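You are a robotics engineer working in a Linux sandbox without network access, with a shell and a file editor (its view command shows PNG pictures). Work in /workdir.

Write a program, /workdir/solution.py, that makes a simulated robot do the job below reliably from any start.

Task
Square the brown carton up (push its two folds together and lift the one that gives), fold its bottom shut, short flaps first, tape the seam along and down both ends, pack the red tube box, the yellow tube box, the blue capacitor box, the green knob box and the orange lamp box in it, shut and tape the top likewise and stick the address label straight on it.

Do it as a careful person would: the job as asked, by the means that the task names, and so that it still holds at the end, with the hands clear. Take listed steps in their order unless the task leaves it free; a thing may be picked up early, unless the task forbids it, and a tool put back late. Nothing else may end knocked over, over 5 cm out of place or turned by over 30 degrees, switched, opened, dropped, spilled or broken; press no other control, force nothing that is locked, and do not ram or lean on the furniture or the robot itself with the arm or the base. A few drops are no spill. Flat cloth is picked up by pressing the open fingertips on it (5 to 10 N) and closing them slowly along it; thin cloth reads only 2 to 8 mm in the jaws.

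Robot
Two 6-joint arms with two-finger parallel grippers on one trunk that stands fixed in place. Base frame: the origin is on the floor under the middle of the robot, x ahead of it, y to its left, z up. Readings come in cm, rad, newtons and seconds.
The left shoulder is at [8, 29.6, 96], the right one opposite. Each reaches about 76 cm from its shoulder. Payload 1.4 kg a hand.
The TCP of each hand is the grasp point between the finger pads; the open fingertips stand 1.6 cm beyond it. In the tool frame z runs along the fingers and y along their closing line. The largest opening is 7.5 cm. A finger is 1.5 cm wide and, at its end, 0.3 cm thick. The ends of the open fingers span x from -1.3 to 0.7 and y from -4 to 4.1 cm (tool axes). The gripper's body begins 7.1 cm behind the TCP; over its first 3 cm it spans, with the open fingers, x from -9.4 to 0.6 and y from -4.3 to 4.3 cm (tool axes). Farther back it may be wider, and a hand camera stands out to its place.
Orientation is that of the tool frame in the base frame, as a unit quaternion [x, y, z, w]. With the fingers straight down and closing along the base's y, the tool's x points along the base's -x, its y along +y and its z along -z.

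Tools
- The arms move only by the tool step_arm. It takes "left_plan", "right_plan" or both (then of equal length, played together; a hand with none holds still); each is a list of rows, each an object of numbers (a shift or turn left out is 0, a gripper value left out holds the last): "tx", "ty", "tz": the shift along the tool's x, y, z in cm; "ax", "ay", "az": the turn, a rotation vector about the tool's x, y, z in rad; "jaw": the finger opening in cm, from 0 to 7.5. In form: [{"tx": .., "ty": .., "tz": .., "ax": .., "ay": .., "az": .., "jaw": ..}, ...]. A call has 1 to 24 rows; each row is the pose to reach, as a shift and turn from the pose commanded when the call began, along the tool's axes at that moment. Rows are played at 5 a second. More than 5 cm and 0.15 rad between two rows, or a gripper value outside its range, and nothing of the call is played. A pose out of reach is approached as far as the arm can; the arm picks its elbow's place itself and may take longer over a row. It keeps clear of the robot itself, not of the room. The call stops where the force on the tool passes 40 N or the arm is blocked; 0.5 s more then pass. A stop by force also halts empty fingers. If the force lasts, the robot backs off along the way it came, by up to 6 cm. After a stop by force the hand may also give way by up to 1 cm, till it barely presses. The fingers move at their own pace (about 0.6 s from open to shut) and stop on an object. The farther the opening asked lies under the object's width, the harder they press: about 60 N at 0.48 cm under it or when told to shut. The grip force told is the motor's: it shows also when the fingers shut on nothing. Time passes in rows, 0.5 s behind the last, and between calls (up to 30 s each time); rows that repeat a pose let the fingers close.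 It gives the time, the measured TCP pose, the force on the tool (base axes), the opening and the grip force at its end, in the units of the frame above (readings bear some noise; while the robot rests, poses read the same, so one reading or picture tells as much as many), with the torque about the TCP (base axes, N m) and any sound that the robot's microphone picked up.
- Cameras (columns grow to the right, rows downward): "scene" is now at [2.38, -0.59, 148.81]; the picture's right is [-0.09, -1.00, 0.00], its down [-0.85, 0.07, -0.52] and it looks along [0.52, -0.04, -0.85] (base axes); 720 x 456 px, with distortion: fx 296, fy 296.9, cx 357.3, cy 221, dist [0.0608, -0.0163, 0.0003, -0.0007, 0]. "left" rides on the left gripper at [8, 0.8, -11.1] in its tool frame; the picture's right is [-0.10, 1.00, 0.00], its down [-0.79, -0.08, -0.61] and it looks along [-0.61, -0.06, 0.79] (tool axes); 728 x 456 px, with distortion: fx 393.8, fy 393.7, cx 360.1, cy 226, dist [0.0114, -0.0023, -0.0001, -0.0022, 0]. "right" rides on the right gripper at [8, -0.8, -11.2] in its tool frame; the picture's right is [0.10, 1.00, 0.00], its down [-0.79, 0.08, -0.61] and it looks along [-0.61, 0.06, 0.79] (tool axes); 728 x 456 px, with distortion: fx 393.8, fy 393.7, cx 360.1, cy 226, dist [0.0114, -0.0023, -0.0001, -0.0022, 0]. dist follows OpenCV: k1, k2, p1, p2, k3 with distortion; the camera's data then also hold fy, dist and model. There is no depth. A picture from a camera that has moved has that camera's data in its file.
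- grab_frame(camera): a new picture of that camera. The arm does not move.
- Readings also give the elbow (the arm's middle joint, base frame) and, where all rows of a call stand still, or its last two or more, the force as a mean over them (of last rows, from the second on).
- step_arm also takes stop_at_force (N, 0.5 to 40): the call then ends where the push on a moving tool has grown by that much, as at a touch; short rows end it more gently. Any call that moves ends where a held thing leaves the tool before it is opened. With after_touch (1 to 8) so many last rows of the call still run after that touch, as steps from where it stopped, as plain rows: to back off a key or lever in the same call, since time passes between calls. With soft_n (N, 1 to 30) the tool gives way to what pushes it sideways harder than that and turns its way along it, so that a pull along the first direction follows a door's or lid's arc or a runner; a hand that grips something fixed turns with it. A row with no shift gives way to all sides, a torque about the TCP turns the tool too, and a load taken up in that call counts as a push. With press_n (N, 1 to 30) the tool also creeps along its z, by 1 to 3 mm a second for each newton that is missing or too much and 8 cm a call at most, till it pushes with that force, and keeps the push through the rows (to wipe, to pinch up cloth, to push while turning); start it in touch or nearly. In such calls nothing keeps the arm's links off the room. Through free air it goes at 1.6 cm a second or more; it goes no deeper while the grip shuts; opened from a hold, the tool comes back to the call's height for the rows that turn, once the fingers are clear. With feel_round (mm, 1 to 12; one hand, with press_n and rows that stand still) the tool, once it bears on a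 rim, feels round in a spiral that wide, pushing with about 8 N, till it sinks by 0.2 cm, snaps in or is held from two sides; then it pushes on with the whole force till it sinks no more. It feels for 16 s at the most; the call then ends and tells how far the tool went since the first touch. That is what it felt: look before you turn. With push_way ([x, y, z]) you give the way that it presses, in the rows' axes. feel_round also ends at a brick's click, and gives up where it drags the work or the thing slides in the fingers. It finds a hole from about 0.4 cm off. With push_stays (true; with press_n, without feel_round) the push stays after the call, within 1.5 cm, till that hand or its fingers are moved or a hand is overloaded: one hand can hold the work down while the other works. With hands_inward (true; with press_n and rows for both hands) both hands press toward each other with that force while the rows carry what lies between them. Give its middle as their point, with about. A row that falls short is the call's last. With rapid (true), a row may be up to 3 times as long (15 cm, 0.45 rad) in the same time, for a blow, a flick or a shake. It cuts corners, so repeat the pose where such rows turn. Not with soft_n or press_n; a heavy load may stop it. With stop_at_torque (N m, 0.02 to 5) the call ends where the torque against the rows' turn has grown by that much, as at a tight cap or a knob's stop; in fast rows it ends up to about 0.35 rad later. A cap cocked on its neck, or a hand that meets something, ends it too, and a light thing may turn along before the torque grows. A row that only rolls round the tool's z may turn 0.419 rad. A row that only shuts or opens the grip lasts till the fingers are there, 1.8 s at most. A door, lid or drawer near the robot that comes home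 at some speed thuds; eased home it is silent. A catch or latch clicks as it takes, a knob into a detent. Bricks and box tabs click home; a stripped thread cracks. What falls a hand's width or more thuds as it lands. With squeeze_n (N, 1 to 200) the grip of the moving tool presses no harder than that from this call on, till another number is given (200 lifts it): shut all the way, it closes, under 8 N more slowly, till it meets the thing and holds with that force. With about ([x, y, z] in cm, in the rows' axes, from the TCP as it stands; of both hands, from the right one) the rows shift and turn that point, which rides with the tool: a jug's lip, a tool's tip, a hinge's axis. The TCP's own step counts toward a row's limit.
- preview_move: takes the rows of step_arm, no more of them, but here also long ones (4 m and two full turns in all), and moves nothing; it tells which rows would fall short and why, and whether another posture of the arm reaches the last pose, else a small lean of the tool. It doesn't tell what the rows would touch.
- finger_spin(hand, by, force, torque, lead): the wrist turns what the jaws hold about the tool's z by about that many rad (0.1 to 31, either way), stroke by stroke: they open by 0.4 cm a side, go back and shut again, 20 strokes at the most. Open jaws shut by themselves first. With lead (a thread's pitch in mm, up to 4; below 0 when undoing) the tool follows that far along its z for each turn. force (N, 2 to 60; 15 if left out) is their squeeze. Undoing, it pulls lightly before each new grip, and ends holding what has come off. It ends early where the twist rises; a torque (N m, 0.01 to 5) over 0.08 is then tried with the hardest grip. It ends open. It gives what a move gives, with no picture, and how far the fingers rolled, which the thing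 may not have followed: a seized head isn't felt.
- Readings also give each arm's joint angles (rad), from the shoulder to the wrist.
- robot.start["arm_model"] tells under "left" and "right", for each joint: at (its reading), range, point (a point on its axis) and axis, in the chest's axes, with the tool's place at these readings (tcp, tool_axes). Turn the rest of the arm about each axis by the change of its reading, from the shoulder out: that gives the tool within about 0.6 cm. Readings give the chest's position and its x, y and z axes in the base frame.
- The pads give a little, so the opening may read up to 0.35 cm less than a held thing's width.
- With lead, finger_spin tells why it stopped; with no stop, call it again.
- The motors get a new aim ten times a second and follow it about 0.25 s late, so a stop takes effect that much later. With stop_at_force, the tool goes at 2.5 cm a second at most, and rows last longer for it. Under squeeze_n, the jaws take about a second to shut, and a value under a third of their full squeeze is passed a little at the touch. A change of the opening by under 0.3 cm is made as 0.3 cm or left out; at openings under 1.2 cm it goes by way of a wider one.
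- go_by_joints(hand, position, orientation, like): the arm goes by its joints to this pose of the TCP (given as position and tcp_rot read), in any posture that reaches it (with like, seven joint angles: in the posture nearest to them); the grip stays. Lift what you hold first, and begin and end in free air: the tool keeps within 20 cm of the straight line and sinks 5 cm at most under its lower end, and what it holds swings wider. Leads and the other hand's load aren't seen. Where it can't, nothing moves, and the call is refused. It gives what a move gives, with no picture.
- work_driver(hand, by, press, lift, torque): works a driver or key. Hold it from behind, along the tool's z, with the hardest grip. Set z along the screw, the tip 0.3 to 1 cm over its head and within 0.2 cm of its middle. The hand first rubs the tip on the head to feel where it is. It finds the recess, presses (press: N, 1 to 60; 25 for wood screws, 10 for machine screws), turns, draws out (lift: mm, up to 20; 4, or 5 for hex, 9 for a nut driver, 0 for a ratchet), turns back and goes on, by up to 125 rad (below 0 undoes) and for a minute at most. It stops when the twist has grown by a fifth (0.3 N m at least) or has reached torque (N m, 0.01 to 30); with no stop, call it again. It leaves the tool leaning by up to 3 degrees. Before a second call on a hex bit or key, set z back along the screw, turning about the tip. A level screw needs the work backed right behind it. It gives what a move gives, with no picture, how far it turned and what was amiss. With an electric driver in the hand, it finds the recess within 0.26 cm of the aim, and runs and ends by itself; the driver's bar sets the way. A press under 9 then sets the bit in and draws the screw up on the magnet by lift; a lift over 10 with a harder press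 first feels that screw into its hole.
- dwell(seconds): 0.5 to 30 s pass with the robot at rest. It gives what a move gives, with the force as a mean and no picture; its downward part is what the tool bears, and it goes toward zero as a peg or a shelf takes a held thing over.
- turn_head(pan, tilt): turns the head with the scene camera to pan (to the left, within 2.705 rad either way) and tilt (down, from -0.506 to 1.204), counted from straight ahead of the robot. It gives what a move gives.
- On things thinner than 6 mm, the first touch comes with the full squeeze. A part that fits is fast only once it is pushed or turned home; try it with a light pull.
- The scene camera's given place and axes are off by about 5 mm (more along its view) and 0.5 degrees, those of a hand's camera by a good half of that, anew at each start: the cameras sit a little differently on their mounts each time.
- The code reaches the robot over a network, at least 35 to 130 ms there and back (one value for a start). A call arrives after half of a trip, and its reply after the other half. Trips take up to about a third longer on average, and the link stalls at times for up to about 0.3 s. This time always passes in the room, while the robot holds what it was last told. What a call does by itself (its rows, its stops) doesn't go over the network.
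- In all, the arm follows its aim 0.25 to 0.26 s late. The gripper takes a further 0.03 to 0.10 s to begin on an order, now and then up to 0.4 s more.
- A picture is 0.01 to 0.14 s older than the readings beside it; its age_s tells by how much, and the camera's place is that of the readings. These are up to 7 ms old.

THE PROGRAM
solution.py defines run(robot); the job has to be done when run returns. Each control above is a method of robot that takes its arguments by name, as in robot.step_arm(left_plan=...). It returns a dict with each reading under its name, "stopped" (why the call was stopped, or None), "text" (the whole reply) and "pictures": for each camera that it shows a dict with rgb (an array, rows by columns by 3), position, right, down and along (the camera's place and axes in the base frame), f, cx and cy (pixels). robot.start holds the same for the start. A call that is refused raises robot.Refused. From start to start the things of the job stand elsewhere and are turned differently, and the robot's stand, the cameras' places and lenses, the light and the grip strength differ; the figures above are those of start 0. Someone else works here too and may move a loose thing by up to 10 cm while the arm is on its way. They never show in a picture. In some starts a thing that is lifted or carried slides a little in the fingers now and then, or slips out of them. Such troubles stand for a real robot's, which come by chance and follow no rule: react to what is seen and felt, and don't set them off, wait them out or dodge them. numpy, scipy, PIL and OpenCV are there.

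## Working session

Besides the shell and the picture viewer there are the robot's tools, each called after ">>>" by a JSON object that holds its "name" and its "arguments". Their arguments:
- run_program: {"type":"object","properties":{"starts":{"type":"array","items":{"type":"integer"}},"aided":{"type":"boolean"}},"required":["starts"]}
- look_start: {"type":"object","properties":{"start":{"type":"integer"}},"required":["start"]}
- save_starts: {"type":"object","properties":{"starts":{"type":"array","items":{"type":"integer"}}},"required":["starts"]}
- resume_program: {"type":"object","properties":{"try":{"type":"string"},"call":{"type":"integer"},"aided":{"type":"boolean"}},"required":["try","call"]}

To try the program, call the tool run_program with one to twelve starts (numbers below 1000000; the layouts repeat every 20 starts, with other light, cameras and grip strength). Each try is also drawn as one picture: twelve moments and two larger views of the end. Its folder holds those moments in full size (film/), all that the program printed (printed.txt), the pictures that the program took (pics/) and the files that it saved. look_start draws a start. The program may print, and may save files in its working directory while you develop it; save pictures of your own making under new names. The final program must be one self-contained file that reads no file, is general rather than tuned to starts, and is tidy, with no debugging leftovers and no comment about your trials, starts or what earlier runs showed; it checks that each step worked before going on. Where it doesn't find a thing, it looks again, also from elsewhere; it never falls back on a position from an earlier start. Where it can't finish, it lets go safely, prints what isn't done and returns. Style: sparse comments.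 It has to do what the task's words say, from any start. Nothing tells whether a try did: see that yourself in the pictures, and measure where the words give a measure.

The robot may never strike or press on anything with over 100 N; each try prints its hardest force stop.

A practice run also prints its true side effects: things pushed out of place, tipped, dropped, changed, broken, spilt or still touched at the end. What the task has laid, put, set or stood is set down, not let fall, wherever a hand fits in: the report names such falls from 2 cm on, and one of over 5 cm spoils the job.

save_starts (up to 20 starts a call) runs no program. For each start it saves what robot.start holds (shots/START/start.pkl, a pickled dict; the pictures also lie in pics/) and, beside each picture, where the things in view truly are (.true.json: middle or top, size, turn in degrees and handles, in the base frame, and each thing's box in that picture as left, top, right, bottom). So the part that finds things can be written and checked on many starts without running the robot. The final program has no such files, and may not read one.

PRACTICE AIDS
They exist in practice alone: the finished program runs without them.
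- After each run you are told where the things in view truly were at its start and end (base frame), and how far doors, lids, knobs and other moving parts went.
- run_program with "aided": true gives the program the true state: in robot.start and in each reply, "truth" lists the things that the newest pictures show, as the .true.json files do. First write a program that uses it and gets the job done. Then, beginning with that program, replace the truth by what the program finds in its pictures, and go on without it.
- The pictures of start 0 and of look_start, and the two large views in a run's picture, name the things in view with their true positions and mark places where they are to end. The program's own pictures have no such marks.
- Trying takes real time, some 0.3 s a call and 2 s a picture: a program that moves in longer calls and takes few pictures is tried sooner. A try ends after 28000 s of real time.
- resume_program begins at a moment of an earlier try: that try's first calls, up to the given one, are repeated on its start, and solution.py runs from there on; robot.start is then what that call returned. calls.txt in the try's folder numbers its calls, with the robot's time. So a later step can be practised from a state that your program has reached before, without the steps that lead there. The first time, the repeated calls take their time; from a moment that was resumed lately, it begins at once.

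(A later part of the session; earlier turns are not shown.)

```bash
cd /workdir; sed -n 1,450p src/d_job.py
```

```text
# ---------------------------------------------------------------- the job

FLOOR = TABLE + 0.8
LANES = -2.4, 3
PACKING_TILTS, ALL_TILTS = (25, 15), (25, 15, 0, 35, 45, -10)
ROLLER, GUN_WEIGHT = vec(10.7, -6.1, 0), vec(-0.8, -1, 0)
GUN_BALLS = np.array([[0, 0, 0, 5.6], [6.7, -4.8, 0, 2.8], [10.2, -5.4, 0, 3]] + [[x, -2.8, 0, 1.8] for x in (-17.5, -14.5, -11.5)])
TAPING_GRIP = vec(-7.7, -2.8, -0.4), ry(-15) @ rz(180) @ DOWN
TURNING_GRIP = vec(-9.3, -2.8, -0.3), ry(-20) @ DOWN
LABEL_GRIP = tip(vec(-3.7, 0, 0), ry(-65) @ rz(-90) @ DOWN)
LABEL_PLACE = -3.8
BULK = {'gun': {'gun': cuboid([-18.8, 5], [-5, 5], [-2.9, 3.1]), 'roller': cuboid([4, 11.8], [-7.4, -2.5], [-2.9, 3.1])},
        'label': {'label': cuboid([-5.7, 5.7], [-3.8, 3.8], [-0.3, 0.3]), 'feeder': cuboid([-2.7, 12.6], [-5.3, 5.3], [-7.5, 1.5])},
        'paper': {'paper': cuboid([-6.2, 6.2], [-6.2, 6.2], [0, 30])},
        **{name: {name: cuboid(*zip(-size / 2, size / 2))} for name, size in BOXES.items()}}


def standoff(pose):
    """Where a hand sees what it would take at this pose."""
    return compose(pose, (vec(3.5, 0, -9), np.eye(3)))


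def approach(pose):
    return [standoff(pose), raised(pose, 3.5), pose]


class Job:
    def __init__(self, body, sight):
        self.body, self.sight = body, sight
        self.left, self.right = self.arms = body.arms
        self.room, self.poses = body.room, sight.poses
        self.unpacked, self.intrusions = list(BOXES), {}
        self.piles = {arm: [0, 0] for arm in self.arms}
        self.carton = self.bench = self.edges = self.gun_home = self.gun_spot = self.roller = None

    # ---- getting about

    def rate(self, arm, way, without=()):
        """How well a list of poses is within reach and clear of the room: 1.2 at best, bad below 0."""
        solved = [arm.solve(*pose) for pose in way]
        reach = np.degrees(min(room for _, room in solved)) / 8
        return reach - 100 if reach < 0.3 else min(1.2, reach, *map(self.body.gauge(arm, without), [q for q, _ in solved]))

    def best(self, arm, options, way, without=()):
        """The option whose way rates best, the earlier of equals."""
        most, choice = -np.inf, None
        for k, option in enumerate(options):
            if most < 1.2 - 0.005 * k and (rating := self.rate(arm, way(option), without) - 0.005 * k) > most:
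                most, choice = rating, option
        return choice

    def rest(self, *arms):
        for arm in arms or self.arms:
            if not arm.busy:
                self.body.travel(arm, HOME)

    def recover(self):
        """Lifts the hands, sets down what they carry and takes them out of the way; a hand on the seam stays."""
        for arm in self.arms:
            if arm.width < 0.8:
                self.drop_cargo(arm)
            if arm.busy:
                self.hold()
            elif np.abs(arm.goal - HOME).max() > 0.2:
                self.body.shift(arm, 8 * unit(2 * Z - arm.target[1][:, 2]))
        for arm in self.arms:
            if arm.cargo:
                self.lay_gun(self.gun_spot) if arm.cargo[0] == 'gun' else self.set_down(arm, [self.stage()])
        self.rest()

    def give_up(self):
        self.left.busy = False
        for _ in range(2):
            try:
                return self.recover()
            except (Failed, self.body.robot.Refused) as trouble:
                print(f'Cannot clear the hands: {trouble}')

    def drop_cargo(self, arm):
        arm.cargo, arm.weight, arm.held = None, None, arm.held[:0]

    def attempt(self, action, *args, tries=3):
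        for _ in range(tries - 1):
            try:
                return action(*args)
            except Failed as trouble:
                print(f'Trying again: {trouble}')
                self.recover()
        return action(*args)

    # ---- knowing the room

    def note(self, name, pose=None):
        """Keeps a thing's pose, also as an obstacle."""
        pose = self.poses[name] = pose or self.poses[name]
        if name == 'label':
            pose = self.poses[name] = pose[0], rz(wrap(heading(pose[1]), 180))
        self.room.update({part: around(pose, corners) for part, corners in BULK[name].items()})
        return pose

    def place(self, carton):
        self.carton, self.room['carton'] = carton, carton.block
        self.poses['carton'], self.sight.shapes['carton'] = carton.base, carton.shape

    def survey(self):
        body, room = self.body, self.room
        unknown = {'far': block(98, 0, 0, 50, 80, 31), 'low': block(50, 0, 0, 50, 80, 12), 'wall': block(0, 94, 0, 100, 50, 90)}
        room.update(unknown)
        body.note(body.robot.turn_head(pan=0, tilt=0.98))
        self.rest()
        views = self.sight.calibrate()
        for name in THINGS:
            if not (self.sight.spot(name, views) or self.sight.spot(name, self.sight.sweep())):
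                raise Failed(f'the {name} is nowhere to be seen')
        del room['far'], room['low']
        x, y, _ = self.poses['table'][0]
        self.edges = x - TABLE_HALF[0], y + TABLE_HALF[1], y - TABLE_HALF[1]
        room['wall'] = block(0, self.edges[1] + 50, 0, 100, 50, 90)
        room['card'] = *compose(self.poses['card'], (vec(7.7, 0, 13.3), ry(30))), vec(0.8, 21.4, 15.4)
        for name in ('gun', 'paper', 'label', *BOXES):
            self.note(name)
        self.place(self.sight.flat_carton(views))
        spots = [(x, y) for x in np.arange(41, 34, -1.0) for y in np.arange(0, -6, -1.0) if x > self.edges[0] + 10]
        self.bench = max(spots, key=lambda s: min(self.leeway(block(*s, 0, 14, 12.6)), 1.5) + 0.05 * (s[0] + s[1]))

    @property
    def aslant(self):
        """The carton's place and yaw at which the wrists can do the long flaps and the label."""
        return max(self.bench[0] - 1.5, 37), min(self.bench[1], -3), 19

    def leeway(self, zone):
        """Distance of a zone from the things that have to stay where they are."""
        P, R, _ = self.room['card']
        card = P - 10 * R[:, 2], R, vec(0.8, 21.4, 5.4)
        return min(apart(zone, other) for other in (card, self.room['label'], self.room['feeder'], self.room['paper']))

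    def search(self, name):
        self.rest()
        if not self.sight.spot(name, self.sight.sweep()):
            raise Failed(f'the {name} is nowhere to be seen')
        return self.note(name)

    def look(self):
        """Measures the carton, with the hands out of the way."""
        self.rest()
        view = self.sight.shoot()
        for reach, swing in ((5, 20), (14, 60)):
            carton, score = self.sight.carton(view, self.carton, reach, swing)
            if score > 0.4:
                break
        else:
            raise Failed(f'the carton is not {self.carton.stance} as it should be')
        self.place(carton)
        self.catch_up(view)
        return view

    def catch_up(self, view):
        """Notes the boxes that someone has moved."""
        for name in (name for name in self.unpacked if name in self.room):
            pose, score = self.sight.measure(name, view, 12)
            if score > 0.6 and np.linalg.norm(pose[0] - self.poses[name][0]) > 1.5:
                self.note(name, pose)

    def shows(self, view, carton):
        """Whether a view shows this state of the carton rather than the one last noted."""
        found, score = self.sight.carton(view, carton)
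        if carton.stance != 'flat' and not carton.flaps:
            return view.taped(found, range(-8, 9, 2)).mean() > 0.5
        return score > self.sight.carton(view, self.carton)[1]

    def reach_for(self, arm, name, grips, opening):
        """Looks at a thing from close by and brings the open hand round it; gives the grip taken."""
        body, without = self.body, ['table', *BULK[name]]
        for _ in range(5):
            before = self.poses[name]
            grip = self.best(arm, grips, lambda g: approach(compose(before, g)), without)
            body.travel(arm, standoff(compose(before, grip)), jaw=7)
            if not self.sight.spot(name, [self.sight.shoot(arm)], 12):
                self.search(name)
                continue
            P, R = self.poses[name]
            pose = self.note(name, (P, before[1] @ rz(wrap(heading(R) - heading(before[1]), 360 if name == 'gun' else 180))))
            if np.linalg.norm(P - before[0]) < 2 and pose[1][:, 0] @ before[1][:, 0] > 0.98:
                break
        else:
            raise Failed(f'the {name} is not where it seemed to be')
        pose = compose(pose, grip)
        body.move(arm, (pose[0] - 4 * X @ self.poses[name][1].T, pose[1]) if name == 'label' else raised(pose, 3.5),
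                  speed=1.5, jaws={arm: opening})
        body.settle(arm)
        body.move(arm, pose, speed=0.8)
        return grip

    def stroke(self, ways, force):
        """Sets closed fingertips down on something and draws it along lists of poses."""
        body = self.body
        for arm, way in ways.items():
            body.travel(arm, raised(way[0], 4), jaw=0)
        body.glide({arm: raised(way[0], 1.5) for arm, way in ways.items()}, speed=1)
        body.settle(*ways)
        body.glide({arm: way[0] for arm, way in ways.items()}, speed=0.6)
        body.press({arm: -force * Z for arm in ways})
        rows = [[(b, force * (0.5 * unit(b[0] - a[0] + 1e-6) - Z)) for a, b in zip(way, way[1:])] for way in ways.values()]
        body.track([dict(zip(ways, row)) for row in zip(*rows)])
        body.press({arm: 0 * Z for arm in ways}, 4)
        body.glide({arm: raised(way[-1], 5) for arm, way in ways.items()})

    # ---- squaring up

    def flat_way(self, goal):
        """The flat carton's way to a goal: it turns about its middle before, while or after it shifts."""
        start, middle = self.carton, sum(FOLDS) / 2 * Y
        ends = [placed(carton.base, middle) for carton in (start, goal)]
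        n = 4 + int(np.linalg.norm(ends[1] - ends[0]) + abs(goal.yaw - start.yaw) / 3)
        ways = []
        for shifting, turning in (((0, 1), (0, 1)), ((0, 0.35), (0.25, 1)), ((0.5, 1), (0, 0.5))):
            ways.append([])
            for share in np.linspace(0, 1, n):
                yaw = np.interp(share, turning, (start.yaw, goal.yaw))
                x, y, _ = ends[0] + (ends[1] - ends[0]) * np.interp(share, shifting, (0, 1)) - rz(yaw) @ middle
                ways[-1].append(Carton('flat', x, y, yaw))
        return max(ways, key=lambda way: sum(min(self.leeway(carton.block), 1.5) for carton in way))

    def lay_out(self):
        """Clears the bench and draws the flat carton onto it."""
        x, y = min(self.bench[0], 38), self.bench[1]
        while x > 32.5 and self.leeway(block(x, y + 4, 0, 13.6, 16.3)) < 0.7:
            x -= 0.5
        goal = Carton('flat', x, y, 0)
        for _ in range(4):
            way = self.flat_way(goal)
            self.make_room([carton.block for carton in way[len(way) // 4::3] + [goal]] + [block(x, y - 31, 0, 7, 9)])
            self.look()
            if self.carton.near(goal, 1.5, 3):
                return self.fetch_far_boxes()
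            way = self.flat_way(goal)

            def poses(arm, point):
                points = [placed(carton.base, vec(*point, 1.1)) for carton in way]
                return [tip(P, rz(np.degrees(np.arctan2(*(P - arm.base)[1::-1]))) @ ry(-6) @ DOWN) for P in points]
            ways = {}
            for arm in self.arms:
                points = [(a, sum(FOLDS) / 2 - arm.sign * b) for b in (17, 14, 11, 8, 5) for a in (0, -10, 10)]
                ways[arm] = poses(arm, self.best(arm, points, lambda point: poses(arm, point)[::2], ['carton', 'table']))
            self.stroke(ways, 8)
            self.place(goal)
            self.look()
        raise Failed('the flat carton does not slide')

    def square_up(self):
        """Pushes the two folds together, lifts the right one and bends the corners past square, so that they stay."""
        body, left, right = self.body, self.left, self.right
        self.lay_out()
        c, (a, b) = self.carton, FOLDS
        W, grips = rz(c.yaw), {left: rx(-35) @ ry(-10) @ DOWN, right: rx(38) @ ry(-10) @ DOWN}

        def hand(arm, y, z, fy=0, fz=0):
            return compose(c.base, tip(vec(0, y, z), grips[arm])), W @ vec(0, fy, fz)

        def arc(angle, fy=0, fz=0):
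            return hand(right, y + 17 * (1 - np.cos(np.radians(angle))), z + 17 * np.sin(np.radians(angle)) - 0.6, fy, fz)
        body.travel(left, hand(left, a + 1.7, 6)[0], jaw=0)
        body.travel(right, hand(right, b - 1.7, 6)[0], jaw=0)
        body.track([{left: hand(left, a + 1.7, h), right: hand(right, b - 1.7, h)} for h in steps(6, 0.2, 7)])
        body.press({left: -3 * Z, right: -3 * Z}, 4)
        low, z = left.tip[2] - TABLE - 0.2, right.tip[2] - TABLE + 0.45
        body.glide({left: hand(left, a + 0.4, low)[0], right: hand(right, b - 1.7, z)[0]}, speed=0.4)
        body.settle(right)
        a = placed(inverse(c.base), left.tip)[1]
        y = a - FOLDS[0] + b
        body.glide({left: hand(left, a, low)[0], right: hand(right, y + 0.2, z)[0]}, speed=0.4)
        body.press({left: W @ vec(0, -5, -6), right: W @ vec(0, 6, -0.7)})
        body.track([{right: hand(right, y + 0.2, z + h, 6)} for h in steps(0, 2, 5)])
        body.press({left: W @ vec(0, -9, -7), right: W @ vec(0, 14, 0)})
        if placed(inverse(c.base), right.tip)[1] > y + 2.5:
            raise Failed('the fingertip slipped off the fold')
        frames = []
        for angle in steps(7.5, 85, 31):
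            _, fy, fz = unit(vec(0, a, 0) - placed(inverse(c.base), arc(angle)[0][0])) * np.interp(angle, [8, 30], [14, 6])
            frames.append({left: hand(left, a, low, -0.7 * fy, -4), right: arc(angle, fy, fz)})
        body.track(frames)
        body.press({left: W @ vec(0, -2, -4), right: W @ vec(0, 2.5, -8)})
        body.press({left: 0 * Z})
        self.place(Carton('lying', c.x, c.y, c.yaw, 4))
        body.move(left, hand(left, a + 4, 4)[0], speed=0.7)
        body.move(left, hand(left, a + 10, 16)[0])
        self.rest(left)
        body.track([{right: arc(angle, force / 4 * (angle < 120), -force)} for angle, force in zip(steps(85, 144, 22), steps(9, 3.5, 22))])
        body.wait(4)
        body.track([{right: arc(angle)} for angle in steps(144, 50, 27)])
        body.shift(right, W @ vec(0, -5, 3), speed=0.8)
        self.rest()
        view = self.sight.shoot()
        if self.shows(view, c):
            self.place(c)
            raise Failed('the carton is still flat')
        self.look()

    # ---- moving the carton

    def flank(self, arm, cartons, depth):
        """How an open hand leans against its end of the carton."""
        options = [ry(pitch) @ rx(arm.sign * lean) @ rz(roll) @ DOWN for roll in (-90, 90) for lean in (45, 35) for pitch in (0, -8)]
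        return self.best(arm, options, lambda R: [c.at(vec(0, -arm.sign * (LONG + 3), depth), R) for c in cartons], ['carton'])

    def slide(self, goal):
        """Takes the carton between both open hands and slides it."""
        body, start = self.body, self.carton
        depth = -7 if start.stance == 'inverted' else -2.5
        grips = {arm: self.flank(arm, (start, goal), depth) for arm in self.arms}

        def hands(carton, gap, force=0, up=0):
            return {arm: carton.push(vec(0, -arm.sign * (LONG + 0.2 + gap), depth + up), R, arm.sign * force * Y)
                    for arm, R in grips.items()}
        for arm, (pose, _) in hands(start, 4, up=4).items():
            body.travel(arm, pose, jaw=6)
        n = 3 + int(np.linalg.norm(goal.middle - start.middle) + abs(goal.yaw - start.yaw) / 3)
        body.track([hands(start, g, up=max(0, 2 * g - 4)) for g in steps(4, 0, 8)] + [hands(start, 0, f) for f in steps(0, 8, 4)]
                   + [hands(start.toward(goal, s), 0, 8) for s in steps(0, 1, n)]
                   + [hands(goal, 0, f) for f in steps(8, 0, 4)] + [hands(goal, g, up=g) for g in steps(0, 4, 5)])
        self.place(goal)
        self.look()

    def bring(self, x, y, yaw, cm, degrees):
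        goal = replace(self.carton, x=x, y=y, yaw=yaw)
        for share in (1, 1.5):
            if not self.carton.near(goal, cm, degrees):
                self.slide(self.carton.toward(goal, share))
        if not self.carton.near(goal, cm + 2, degrees + 5):
            raise Failed('the carton does not slide')

    def spin(self, by):
        """One clockwise stroke with a fingertip at each of two opposite corners."""
        body, start = self.body, self.carton
        normal = wrap(start.yaw + 65, 90) - 65
        wall, half = (SHORT, LONG) if abs(wrap(normal - start.yaw, 180)) < 45 else (LONG, SHORT)
        by = min(by, normal + 118)
        drift = vec(self.aslant[0] + 1, self.bench[1]) - start.middle[:2]
        drift *= min(1, by / 25 / max(np.linalg.norm(drift), 0.1))
        goal = replace(start, x=start.x + drift[0], y=start.y + drift[1], yaw=start.yaw - by)

        def pose(arm, R, share, gap=0, up=0):
            frame = start.toward(goal, share).frame[0], rz(normal - by * share)
            return compose(frame, tip(vec(arm.sign * (wall + 0.7 + gap), -arm.sign * (half - 3.2), up - 2.5), R))
        options = {self.right: [rz(a) @ ry(-b) @ rz(c) @ DOWN for a, b, c in ((105, 45, 0), (105, 40, -30), (90, 30, -30))],
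                   self.left: [rz(a) @ ry(-b) @ rz(c) @ DOWN for a, b, c in ((45, 45, 0), (60, 40, 0), (30, 50, -30), (45, 40, 30), (45, 30, 0), (45, 20, 0))]}
        grips = {arm: self.best(arm, Rs, lambda R: [pose(arm, R, s, 2.5 * (s in (0, 1))) for s in np.linspace(0, 1, 7)], ['carton'])
                 for arm, Rs in options.items()}

        def hands(*args):
            return {arm: (pose(arm, R, *args), None) for arm, R in grips.items()}
        for arm, (P, _) in hands(0, 2.5, 5).items():
            body.travel(arm, P, jaw=0)
        body.track([hands(0, 2.5, z) for z in steps(5, 0, 4)] + [hands(0, g) for g in steps(2.5, 0, 4)]
                   + [hands(s) for s in steps(0, 1, 2 + int(by / 3.5))]
                   + [hands(1, g) for g in steps(0, 2, 3)] + [hands(1, 2, z) for z in steps(0, 5, 4)])
        self.place(goal)
        self.look()

    def turn_round(self, yaw):
        """Half a turn on the table; the carton's frame is then turned back, to about this yaw."""
        for _ in range(6):
            if self.carton.yaw + 180 < yaw + 12:
                return self.place(replace(self.carton, yaw=self.carton.yaw + 180))
            self.spin(self.carton.yaw + 183 - yaw)
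        raise Failed('the carton does not turn')

    def tumble(self, stance, flaps, pitch, grip):
        """Lifts the carton between both hands at grip (ahead of, above its middle) and rolls it by pitch."""
        self.make_room()
        body, start, goal = self.body, self.carton, Carton(stance, *self.bench, 0, flaps)
        ends = (start.middle + rz(start.yaw) @ vec(grip[0], 0, grip[1]), goal.middle + ry(pitch) @ vec(grip[0], 0, grip[1]))
        high = max(ends[0][2], ends[1][2]) + (4.5 if 'inverted' in (start.stance, stance) else 4)

        def hands(way, share, gap=0, force=0, z=None, weight=0):
            carton = start.toward(goal, way)
            W = rz(carton.yaw)
            point = carton.middle + W @ ry(pitch * share) @ vec(grip[0], 0, grip[1])
            point[2] = (ends[int(share)][2] if z is None else z) + max(0, 2 * gap - 3)
            return {arm: (tip(point - arm.sign * (LONG + 0.2 + gap) * W[:, 1],
                              W @ ry(middle + pitch * (share - 0.5)) @ rx(arm.sign * (78 - 2 * gap)) @ rz(-arm.sign * 90) @ DOWN),
                          arm.sign * force * W[:, 1] + weight * Z) for arm in self.arms}

        def carried(s):
            return hands(np.interp(s, [0.04, 0.3], [0, 1]), np.interp(s, [0.12, 0.88], [0, 1]), 0, 10, weight=1.3,
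                         z=np.interp(s, [0, 0.28, 0.72, 1], [ends[0][2], high, high, ends[1][2] + 1]))
        reach = {}
        for middle in range(-42, -13, 4):
            reach[middle] = sum(min(arm.solve(*pose)[1] - 0.15, 0) for s in np.linspace(0, 1, 9) for arm, (pose, _) in carried(s).items())
        middle = max(reach, key=lambda m: reach[m] - 1e-4 * abs(m + 30))
        for arm, (pose, _) in hands(0, 0, 3.5).items():
            body.travel(arm, pose, jaw=4)
        body.track([hands(0, 0, g) for g in steps(3.5, 0, 10)] + [hands(0, 0, 0, f) for f in steps(0, 10, 6)])
        floor = ends[1][2] - 0.3
        body.track([carried(s) for s in steps(0, 1, 38)] + [hands(1, 1, 0, 10, floor + u, u) for u in steps(1.3, 0, 5)])
        body.track([hands(1, 1, 0, f, floor) for f in steps(10, 0, 5)] + [hands(1, 1, g) for g in steps(0, 3.5, 7)])
        self.place(goal)
        if self.shows(self.look(), start):
            self.place(start)
            self.look()
            raise Failed('the carton has not turned over')

    def turn_bottom_up(self):
        self.attempt(self.tumble, 'inverted', 4, 90, (0, 0))

    def stand_upright(self):
        self.attempt(self.tumble, 'lying', 0, -90, (0, -1.3))
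        self.attempt(self.tumble, 'upright', 4, -90, (2.6, 2.5))

    # ---- boxes

    def box_grips(self, name, tilts):
        size = BOXES[name]
        return [(rz(flip) @ vec(along, 0, 2.4 - size[2] / 2), rz(flip) @ ry(-tilt) @ DOWN)
                for tilt in tilts for along in (0, -size[0] / 5, size[0] / 5) for flip in (0, 180)]

    def room_to_grip(self, arm, name, pose, tilts):
        arm.width, width = min(BOXES[name][1] + 2.2, 7.5), arm.width
        rating = max(self.rate(arm, approach(compose(pose, grip)), [name, 'table']) for grip in self.box_grips(name, tilts))
        arm.width = width
        return rating

    def packable(self, arm, name, pose):
        """How well a box can be taken from this pose once the carton stands upright."""
        self.room['upright'] = Carton('upright', *self.bench, 0, 4).block
        rating = self.room_to_grip(arm, name, pose, PACKING_TILTS)
        del self.room['upright']
        return rating

    def arm_for(self, name, tilts):
        pose = self.poses[name]
        arm = max(self.arms, key=lambda a: min(self.room_to_grip(a, name, pose, tilts), 0.5) - 0.2 * a.sign * np.sign(pose[0][1] + 10))
        self.rest(self.right if arm is self.left else self.left)
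        return arm

    def draw_out(self, name):
        """Draws a box by its top toward a shoulder, to where the fingers fit round it."""
        body, (P, R, half) = self.body, self.room[name]
        others = [solid for k, solid in self.room.items() if k not in (name, 'table', 'platform')]

        def way(shift, G):
            P, R, half = self.room[name]
            behind = 0.4 * shift / np.abs(shift @ R / half).max()
            return [tip(P + half[2] * Z - behind + k * shift, G) for k in np.linspace(0, 1, 4 + int(np.linalg.norm(shift) * 1.5))]

        def poses(*option):
            path = way(*option)
            return [standoff(path[0]), raised(path[0], 4), *path[::6], path[-1]]
```

```bash
cd /workdir; sed -n 450,900p src/d_job.py; cat src/e_run.py
```

```text
            return [standoff(path[0]), raised(path[0], 4), *path[::6], path[-1]]
        body.jaws({arm: 0 for arm in self.arms})
        plans = []
        for arm in self.arms:
            outward = np.degrees(np.arctan2(*(P - arm.base)[1::-1]))
            for angle, length in product(outward + vec(0, -12, 12, -24, 24), (5, 8, 11, 14)):
                shift = -length * rz(angle) @ X
                if all(apart((P + k * shift, R, half), other) > 0.3 for k in (0.3, 0.65, 1) for other in others):
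                    # The fingertips hold well only along their closing line.
                    grips = [rz(angle + skew - 90 * side) @ rx(side * lean) @ DOWN
                             for skew in (0, -15, 15) for lean in (25, 35, 45, 55) for side in (1, -1)]
                    G = self.best(arm, grips, lambda G: poses(shift, G), [name, 'table'])
                    gain = min(max(self.room_to_grip(a, name, (P + k * shift, R), ALL_TILTS) for a in self.arms) for k in (0.8, 1))
                    if self.rate(arm, poses(shift, G), [name, 'table']) > 0:
                        plans.append((gain - 0.03 * length - 0.01 * abs(angle - outward), arm, shift, G))
        if not plans:
            raise Failed(f'the {name} box is out of reach')
        _, arm, shift, G = max(plans, key=lambda plan: plan[0])
        self.rest()
        body.travel(arm, standoff(way(shift, G)[0]))
        if not self.sight.spot(name, [self.sight.shoot(arm)], 3):
            raise Failed(f'the {name} box is not where it seemed to be')
        self.note(name)
        self.stroke({arm: way(shift, G)}, 5)
        self.search(name)

    def pick(self, arm, name, tilts):
        """Takes a box by its sides with the fingers leaning along it."""
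        body, size = self.body, BOXES[name]
        opening = min(size[1] + 2.2, 7.5)
        body.jaws({arm: opening})
        grip = self.reach_for(arm, name, self.box_grips(name, tilts), opening)
        body.jaws({arm: 0}, squeeze_n=14)
        if not size[2] - 0.7 < arm.width < size[1] + 0.5:
            body.jaws({arm: opening})
            raise Failed(f'the fingers missed the {name} box')
        P, R = inverse(grip)
        arm.held = np.array([[*(P + R[:, 0] * x), 3] for x in np.linspace(-1, 1, 3) * (size[0] / 2 - 1.5)])
        arm.cargo = name, compose((0 * Z, rz(0 if grip[1][0, 0] < 0 else 180)), grip)
        del self.room[name]
        P, R = arm.target
        ways = [[(P + aside * k + up * Z, R) for k, up in ((0.4, 1), (1, 2), (1, 4), (1, 7))]
                for aside in [0 * X] + [2.5 * rz(a) @ X for a in range(0, 360, 45)]]
        body.track([{arm: (pose, None)} for pose in self.best(arm, ways, lambda way: way[1:], ['table']) for _ in range(2)])

    def release(self, arm, by):
        if arm.width < 0.8:
            raise Failed(f'the {arm.cargo[0]} box slipped out')
        self.body.jaws({arm: min(arm.width + by, 7.5)})
        self.drop_cargo(arm)

    def on_table(self, solid):
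        (x, y, _), R, half = solid
        (near, left, right), (dx, dy, _) = self.edges, np.abs(R) @ half
        return x - dx > near + 1 and right + 1 < y - dy and y + dy < left - 0.5

    def free_spot(self, arm, name, grip, zones):
        """A place for a box well out of the way, with room for the fingers beside it and beside its neighbours."""
        half, corridor = BOXES[name] / 2, self.corridor()
        others = zones + [(P, R, h + vec(0.7, 2.7, 0) * (k in BOXES) + 2 * (k == 'gun'))
                          for k, (P, R, h) in self.room.items() if k not in ('table', 'platform')]
        spots = []
        for x in np.arange(22, 64, 1.5):
            for y in -arm.sign * np.arange(12, 58, 1.5):
                for spot in (block(x, y, yaw, *half[:2], 2 * half[2]) for yaw in (0, 90, 45, 135)):
                    if self.on_table(spot) and all(apart(spot, other) > 0.5 for other in others):
                        spots.append((min(apart(spot, corridor), 1) + 0.03 * abs(y) - 0.02 * x, *spot[:2]))
        spots.sort(key=lambda s: -s[0])
        arm.width, width = min(arm.width + 2.2, 7.5), arm.width
        most, best = -np.inf, None
        for merit, P, R in spots:
            for pose in ((P, R @ rz(flip)) for flip in (0, 180) if merit > most):
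                rating = self.rate(arm, approach(compose(pose, grip)) + [raised(compose(pose, grip), 8)], ['table'])
                if rating > 0.2 and (worth := merit + 2 * min(rating, self.packable(arm, name, pose), 0.8) - 1.6) > most:
                    most, best = worth, pose
        arm.width = width
        if not best:
            raise Failed(f'no place to put the {name} box aside')
        return best

    def set_down(self, arm, zones):
        body, (name, grip) = self.body, arm.cargo
        self.catch_up(self.sight.shoot())
        pose = self.free_spot(arm, name, grip, zones)
        body.travel(arm, raised(compose(pose, grip), 7))
        body.move(arm, raised(compose(pose, grip), 2), speed=1.2)
        body.settle(arm)
        body.move(arm, compose(pose, grip), speed=0.5)
        self.release(arm, 2)
        body.shift(arm, 8 * Z)
        self.note(name, pose)
        self.intrusions[name] = min(apart(self.room[name], self.corridor()) - 1, 0)

    def put_aside(self, name, zones):
        for _ in range(3):
            arm = self.arm_for(name, ALL_TILTS)
            if self.room_to_grip(arm, name, self.poses[name], ALL_TILTS) > -0.2:
                break
            self.draw_out(name)
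        self.pick(arm, name, ALL_TILTS)
        self.set_down(arm, zones)

    def stage(self):
        """Where the carton is turned."""
        return block(self.bench[0], self.bench[1] + 1, 0, 16.5, 17)

    def corridor(self):
        """Where the hands come low when they roll the carton over."""
        return block(self.bench[0] + 3, self.bench[1] + 2, 0, 8.5, 37.5)

    def make_room(self, more=()):
        zones = [self.stage(), *more]
        for name in sorted(self.unpacked, key=lambda n: -abs(self.poses[n][0][1])):
            box = self.room[name]
            if min(apart(box, zone) for zone in zones) < -0.3 or apart(box, self.corridor()) < self.intrusions.get(name, 0):
                self.attempt(self.put_aside, name, zones)
        self.rest()

    def fetch_far_boxes(self):
        """Fetches the boxes that the upright carton would cut off."""
        for name in self.unpacked:
            if name not in self.intrusions and max(self.packable(arm, name, self.poses[name]) for arm in self.arms) < 0:
                self.attempt(self.put_aside, name, [self.stage(), block(self.carton.x, self.carton.y - 31, 0, 7, 9)])
        self.rest()

    def pack_box(self, name):
        if max(self.packable(arm, name, self.poses[name]) for arm in self.arms) < -0.3:
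            self.put_aside(name, [self.stage()])
        body, c, arm, size = self.body, self.carton, self.arm_for(name, PACKING_TILTS), BOXES[name]
        self.pick(arm, name, PACKING_TILTS)
        ((along, _, up), G), piles = arm.cargo[1], self.piles[arm]
        lane = int(piles[1] < piles[0] - 0.5)
        y = min(1 + 0.165 * np.degrees(np.arcsin(G[0, 2])), 11.1 - size[0] / 2 + along)
        R = rz(c.yaw + arm.sign * 90) @ G
        P = vec(c.x, c.y, FLOOR + piles[lane] + size[2] / 2 + up) + rz(c.yaw) @ vec(LANES[lane], arm.sign * y, 0)
        above, inside = (vec(P[0], P[1], 100), ry(-20) @ R), (vec(P[0], P[1], 90), R)
        body.travel(arm, above)
        body.move(arm, inside, speed=1.2)
        body.settle(arm)
        body.move(arm, (P + 2 * Z, R), speed=1.2)
        body.move(arm, (P, R), speed=0.5)
        height = size[2] if arm.width > size[1] - 0.6 else size[1]
        self.release(arm, 1)
        piles[lane] += height
        self.unpacked.remove(name)
        body.move(arm, inside, above, speed=1.5)

    def pack(self):
        while self.unpacked:
            self.attempt(lambda name: name in self.unpacked and self.pack_box(name), self.unpacked[0])
        self.look()

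    # ---- flaps

    def bend_short_flaps(self):
        """Creases both short flaps inward, far enough that they stay low."""
        self.bring(*self.bench, 0, 3, 6)
        body, c = self.body, self.carton
        angles = [130 if not any(piles) else 125 if max(piles) < 5.5 else 102 for piles in map(self.piles.get, self.arms[::-1])]

        def hand(arm, a, out):
            s, k = np.sin(np.radians(a)), np.cos(np.radians(a))
            return c.at(vec(0, -arm.sign * (LONG - 0.1 - 6.5 * s + (0.4 + out) * k), 6.5 * k + (0.4 + out) * s - 0.35),
                        ry(-5) @ rx(arm.sign * np.interp(a, [0, 90], [60, 35])) @ rz(arm.sign * 90) @ DOWN)

        def hands(a, out=0):
            return {arm: (hand(arm, min(a, most), out), None) for arm, most in zip(self.arms, angles)}
        for arm, (pose, _) in hands(0, 4).items():
            body.travel(arm, pose, jaw=0)
        body.track([hands(a) for a in steps(-25, max(angles), 25)])
        body.wait(12)
        body.track([hands(a) for a in steps(max(angles), 65, 8)] + [hands(65, out) for out in steps(0, 7, 4)])
        self.place(replace(c, flaps=2))
        if self.shows(self.look(), c):
            self.place(replace(self.carton, flaps=4))
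            raise Failed('the short flaps still stand')

    def ramp(self, side, angle, up=0, y=5.8, force=0):
        """The left hand's belly on the edge of the near (+1) or far (-1) long flap, which it folds by bearing down."""
        arm = self.left
        R = (arm.hand(85, np.interp(angle, [10, 50, 90], [42, 58, 72]), -90) if side > 0
             else arm.hand(90, 70, np.interp(angle, [20, 60], [62, 72])))
        edge = R @ vec(-7.8, -2.1 * np.sign(R[2, 1]), -7.1)
        a = np.radians(angle)
        slope = min(np.arctan2(edge[2], side * edge[0]), np.pi / 2 - a)
        point = vec(side * (FLAP * np.sin(a) - SHORT - 3.2 * np.cos(slope)), y, FLAP * np.cos(a) + 0.2 + up - 3.2 * np.sin(slope))
        way = vec(side * np.sin(slope) * np.interp(angle, [20, 50], [1, 0.3]), 0, -np.cos(slope))
        return self.carton.push(point, R, force * 4.4 / np.sin(slope + max(a, 0.175)) * way)

    def fold(self, side, *angles):
        """Folds a long flap through these angles, bearing down harder where it lags."""
        body, arm = self.body, self.left

        def lag():
            P, R = arm.target
            return arm.tip[2] - P[2] - TIP * R[2, 2]
        for first, last in zip(angles, angles[1:]):
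            body.track([{arm: self.ramp(side, a, force=min(1.3, 0.3 + a / 14))} for a in steps(first, last, (last - first) // 4)])
            for force in (1.7, 2.1, 2.5):
                if lag() > 0.7:
                    body.track([{arm: self.ramp(side, last, force=force)}] * 3)
        if lag() > 1.6:
            raise Failed('a long flap does not fold')

    def shut(self):
        """Folds the long flaps over the short ones and leaves the left hand on the seam."""
        self.bring(*self.aslant, 2.5, 5)
        body, c, left, right = self.body, self.carton, self.left, self.right
        R = ry(-5) @ rx(42) @ rz(-90) @ DOWN
        body.travel(left, self.ramp(-1, 0, 4, y=16)[0], jaw=0)
        body.travel(right, c.at(vec(-2.5, -6, 10), R), jaw=0)
        body.move(right, c.at(vec(-3, 6.5, 7), R))
        body.track([{right: c.push(vec(-3, 6.5, z), R, -np.interp(z, [-0.8, 3], [3.5, 0]) * Z)} for z in steps(7, -0.8, 10)])
        body.move(left, self.ramp(-1, 0, 3)[0], self.ramp(-1, 0, 0.3)[0], speed=1.2)
        self.fold(-1, 0, 32, 52)
        body.move(right, c.at(vec(-3.5, 6.5, 2.5), R), c.at(vec(-3.5, -15, 4), ry(-8) @ R))
        self.fold(-1, 52, 90)
        R = right.hand(70, 50)
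        body.move(right, c.at(vec(3, -6, 4), R))
        body.track([{right: c.push(vec(3, -6, z), R, -np.interp(z, [0.4, 2], [10, 0]) * Z)} for z in steps(4, 0.4, 7)])
        if abs(right.tip[2] - c.frame[0][2] - 0.3) > 1.5:
            raise Failed('the far flap is not under the finger')
        body.move(left, self.ramp(-1, 90, 3)[0], self.ramp(-1, 90, 5, y=16)[0])
        body.travel(left, self.ramp(1, 0, 3, y=16)[0])
        body.move(left, self.ramp(1, 0, 3)[0], self.ramp(1, 0, 0.3)[0], speed=1.2)
        self.fold(1, 0, 32, 52, 90)
        self.hold()
        body.shift(right, vec(0, -5, 6), speed=1.2)
        self.place(replace(c, flaps=0))
        if left.tip[2] > c.frame[0][2] + 1.8:
            raise Failed('the long flaps do not shut')
        self.look()

    def hold(self):
        self.body.press({self.left: -13 * Z}, at=vec(-3.5, 0, -1.5))
        self.left.busy = True

    def hold_again(self):
        self.body.travel(self.left, self.ramp(1, 90, 6, y=12)[0], jaw=0)
        self.body.move(self.left, self.ramp(1, 90, 2)[0], self.ramp(1, 90)[0], speed=1.2)
        self.hold()

    def let_go(self):
        self.left.busy = False
        self.body.press({self.left: 0 * Z}, 3, at=vec(-3.5, 0, -1.5))
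        self.body.shift(self.left, rz(self.carton.yaw) @ vec(0, 3, 4))

    # ---- tape

    def take_gun(self, grip):
        body, arm = self.body, self.right
        body.jaws({arm: 4.6})
        self.reach_for(arm, 'gun', [grip], 4.6)
        self.gun_home = self.gun_home or self.poses['gun']
        body.jaws({arm: 0}, squeeze_n=200)
        if not 1.5 < arm.width < 2.7:
            body.jaws({arm: 4.6})
            raise Failed('the fingers missed the tape gun')
        del self.room['gun'], self.room['roller']
        self.hold_gun(grip)
        body.shift(arm, 8 * Z, speed=1.2)

    @property
    def grip(self):
        return self.right.cargo[1]

    def hold_gun(self, grip):
        P, R = inverse(grip)
        self.right.cargo = 'gun', grip
        self.right.weight = 4 * Z, P + R @ GUN_WEIGHT
        self.right.held = np.c_[P + GUN_BALLS[:, :3] @ R.T, GUN_BALLS[:, 3]]

    def check_gun(self):
        if self.right.width < 1.5:
            raise Failed('the tape gun slipped out')
        if self.grip[1][0, 0] > 0:
            self.hold_gun(self.sight.gun_grip(self.right, self.grip))

    def lay_gun(self, gun):
        body, arm = self.body, self.right
        body.travel(arm, raised(compose(gun, self.grip), 8))
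        self.check_gun()
        pose = compose(gun, self.grip)
        body.move(arm, raised(pose, 1.5), speed=1.2)
        body.settle(arm)
        body.move(arm, pose, speed=0.5)
        self.drop_cargo(arm)
        body.move(arm, pose)
        body.jaws({arm: 4.6})
        body.shift(arm, 8 * Z)
        self.note('gun', gun)

    def park_gun(self):
        """Lays the gun beside the bench, turned so that the hand can take it for taping."""
        x, y = self.bench
        others = [self.corridor(), block(x + 2.5, y - 35, 0, 5.5, 7), *(self.room[k] for k in ('card', *self.unpacked))]
        spots = [(vec(a, b, TABLE + THINGS['gun'][1]), rz(yaw)) for a in range(46, 62)
                 for b in np.arange(self.edges[2] + 5, -36, 1.5) for yaw in (55, 65, 75)]

        def merit(spot):
            balls = [(P, np.eye(3), vec(r, r, r) * 0.9) for P, r in zip(placed(spot, GUN_BALLS[:, :3]), GUN_BALLS[:, 3])]
            reach = min(self.right.solve(*pose)[1] for grip in (TURNING_GRIP, TAPING_GRIP) for pose in approach(compose(spot, grip)))
            return (min(2, *(apart(ball, other) for ball in balls for other in others)) + 15 * min(reach, 0.15)
                    - 0.03 * np.linalg.norm(spot[0][:2] - (52, -43)) - 0.01 * abs(heading(spot[1]) - 65))
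        self.gun_spot = max(spots, key=merit)
        self.take_gun(TURNING_GRIP)
        self.lay_gun(self.gun_spot)

    def return_gun(self):
        self.take_gun(TURNING_GRIP)
        self.lay_gun(self.gun_home)
        if np.linalg.norm(self.search('gun')[0] - self.gun_home[0]) > 2.5:
            raise Failed('the tape gun is not back in its place')

    def gun_at(self, y, z, tilt, ahead=0, up=0):
        """The right hand's pose and force with the roller at (y, z) in the seam's plane."""
        R = rx(-tilt) @ np.column_stack([-Z, -Y, -X])
        gun = compose(self.carton.frame, (vec(0, y, z + 0.2) - R @ ROLLER, R))
        return compose(gun, self.grip), rz(self.carton.yaw) @ vec(0, ahead, up)

    def roll(self, *legs):
        """Moves the roller on to each (y, z, tilt, push ahead, push up) in so many rows; tells whether tape was heard."""
        points = [self.roller]
        for *point, rows in legs:
            points += steps(points[-1], point, rows)
        self.body.heard, self.roller = '', points[-1]
        self.body.track([{self.right: self.gun_at(*p)} for p in points[1:]], at=placed(inverse(self.grip), ROLLER))
        return 'rip' in self.body.heard

    def strip(self):
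        """Tape from halfway up the right end, over the edge and past the middle of the seam, which the left hand holds."""
        body, arm, wall = self.body, self.right, -LONG - 1.2
        if not self.left.busy:
            self.hold_again()
        self.take_gun(TAPING_GRIP)
        body.travel(arm, self.gun_at(wall - 5, -4, 0)[0])
        self.check_gun()
        self.roller = wall - 1.5, -4.8, 5, 0, 0
        body.move(arm, self.gun_at(*self.roller)[0], speed=1)
        body.settle(arm)
        if not self.roll((wall, -4.8, 5, 0, 0, 4), (wall, -4.8, 5, 7.5, 0, 6), (wall, -1.5, 5, 6.5, 0.7, 8)):
            raise Failed('the tape does not take on the end')
        # The tape bridges the edge only if the roller comes down again within about 3 cm of it.
        self.roll((wall, -1, 5, 1, 0, 4), (wall, 2.3, 5, 0, 0, 5), (-10.1, 2.2, 10, 0, 0, 5),
                  (-10.1, 1.2, 10, 0, -2, 3), (-10.1, 1.2, 10, 0, -8.5, 4))
        if placed(compose(arm.pose(), inverse(self.grip)), ROLLER)[2] < self.carton.frame[0][2]:
            raise Failed('the roller did not get over the edge')
        if not self.roll((-8.6, 1.2, 12, 1.3, -8.5, 3), (0, 1.2, 15, 1.3, -8.5, 14)):
            raise Failed('the tape does not take on the seam')
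        self.let_go()
        self.rest(self.left)
        self.roll((3.5, 1.2, 15, 1.3, -8.5, 6), (3.5, 1.2, 15, 0, 0, 4), (3.5, 4, 10, 0, 0, 3), (-10, 12, 0, 0, 0, 8))
        self.lay_gun(self.gun_spot)
        if not self.look().taped(self.carton, range(-11, 1)).all():
            raise Failed('the tape has a gap')

    def seal(self):
        """Shuts the flaps and tapes the seam from both ends."""
        self.attempt(self.bend_short_flaps)
        self.attempt(self.shut)
        self.attempt(self.strip)
        aim = (*self.bench, 0) if self.carton.stance == 'inverted' else self.aslant
        self.turn_round(aim[2])
        self.bring(*aim, 3, 6)
        self.attempt(self.strip)

    # ---- label

    def stick_label(self):
        body, left, right = self.body, self.left, self.right
        self.look()
        c, x = self.carton, LABEL_PLACE
        self.reach_for(left, 'label', [LABEL_GRIP], 3.5)
        body.jaws({left: 0}, squeeze_n=200)
        for by, speed in (((0, 0, 2), 0.4), ((-1, 0, 3), 0.5), ((-3, 0, 4), 0.7), ((-6, 0, 4), 1)):
            body.shift(left, self.poses['label'][1] @ by, speed=speed)
        del self.room['label']

        def held(angle, up=0, back=0):
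            a = np.radians(angle)
            return c.at(vec(x, 9.4 * np.cos(a) - 5.7 + back, 9.4 * np.sin(a) + up), rz(-90) @ LABEL_GRIP[1])
        left.held = np.array([[0, -1, 6, 4], [0, -2, 9, 4]])
        body.travel(left, held(37, 5))
        left.held = left.held[:0]
        body.move(left, held(37, 1), speed=1)
        body.settle(left)
        body.move(left, *(held(angle) for angle in (37, 30, 20, 10, 5)), speed=0.45)
        G = right.hand(70, 30)
        body.travel(right, c.at(vec(x, -4.3, 4), G), jaw=0)
        body.move(right, c.at(vec(x, -4.3, 0.3), G), speed=0.8)
        body.press({right: -8 * Z})
        body.move(left, held(5, 0.7), jaws={left: 1.5})
        body.move(left, held(5, 0.7, 4), speed=0.5)
        body.move(left, held(10, 4, 5), speed=1.5)
        H = self.flank(left, [c], -2.5)
        body.travel(left, c.at(vec(-2, LONG + 4, 1.5), H), jaw=6)
        body.move(left, c.at(vec(-2, LONG + 2, -2.5), H), c.at(vec(-2, LONG + 0.2, -2.5), H), speed=1)
        for lane in (x, x - 2.4, x + 2.4):
            body.move(right, raised(right.target, 1.5), c.at(vec(lane, -5, 1.8), G))
            body.move(right, c.at(vec(lane, -5, 0.3), G), speed=0.8)
            body.press({right: -6 * Z, left: rz(c.yaw) @ (-2 * Y)}, 3)
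            body.track([{right: c.push(vec(lane, y, 0.3), G, vec(0, 2, -6))} for y in steps(-5, 5.6, 12)])
            body.press({right: 0 * Z, left: 0 * Z}, 3)
        body.shift(left, rz(c.yaw) @ (3 * Y))
        body.glide({arm: raised(arm.target, 5) for arm in self.arms})
        view = self.look()
        (_, R), score = view.fit(THINGS['label'][0], compose(self.carton.frame, (vec(x, 0, 0.2), rz(90))), 4, 30)
        if score < 0.4 or abs(wrap(heading(R) - self.carton.yaw - 90, 180)) > 5:
            raise Failed('the label is not straight on the carton')

    def steps(self):
        return [('look over the table', self.survey),
                ('lay the tape gun ready', lambda: self.attempt(self.park_gun)),
                ('square the carton up', lambda: self.attempt(self.square_up)),
                ('turn it bottom up', self.turn_bottom_up),
                ('shut and tape its bottom', self.seal),
                ('stand it upright', self.stand_upright),
                ('pack the boxes', self.pack),
                ('shut and tape its top', self.seal),
                ('put the tape gun back', lambda: self.attempt(self.return_gun)),
                ('stick the label on', self.stick_label)]


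def run(robot):
    body = Body(robot)
    job = Job(body, Sight(body))
    todo = job.steps()
    while todo:
        try:
            todo[0][1]()
        except (Failed, robot.Refused) as trouble:
            print(f'Stopped: {trouble}. Not done: {", ".join(what for what, _ in todo)}.')
            return job.give_up()
        todo.pop(0)
    print('Done.')
```

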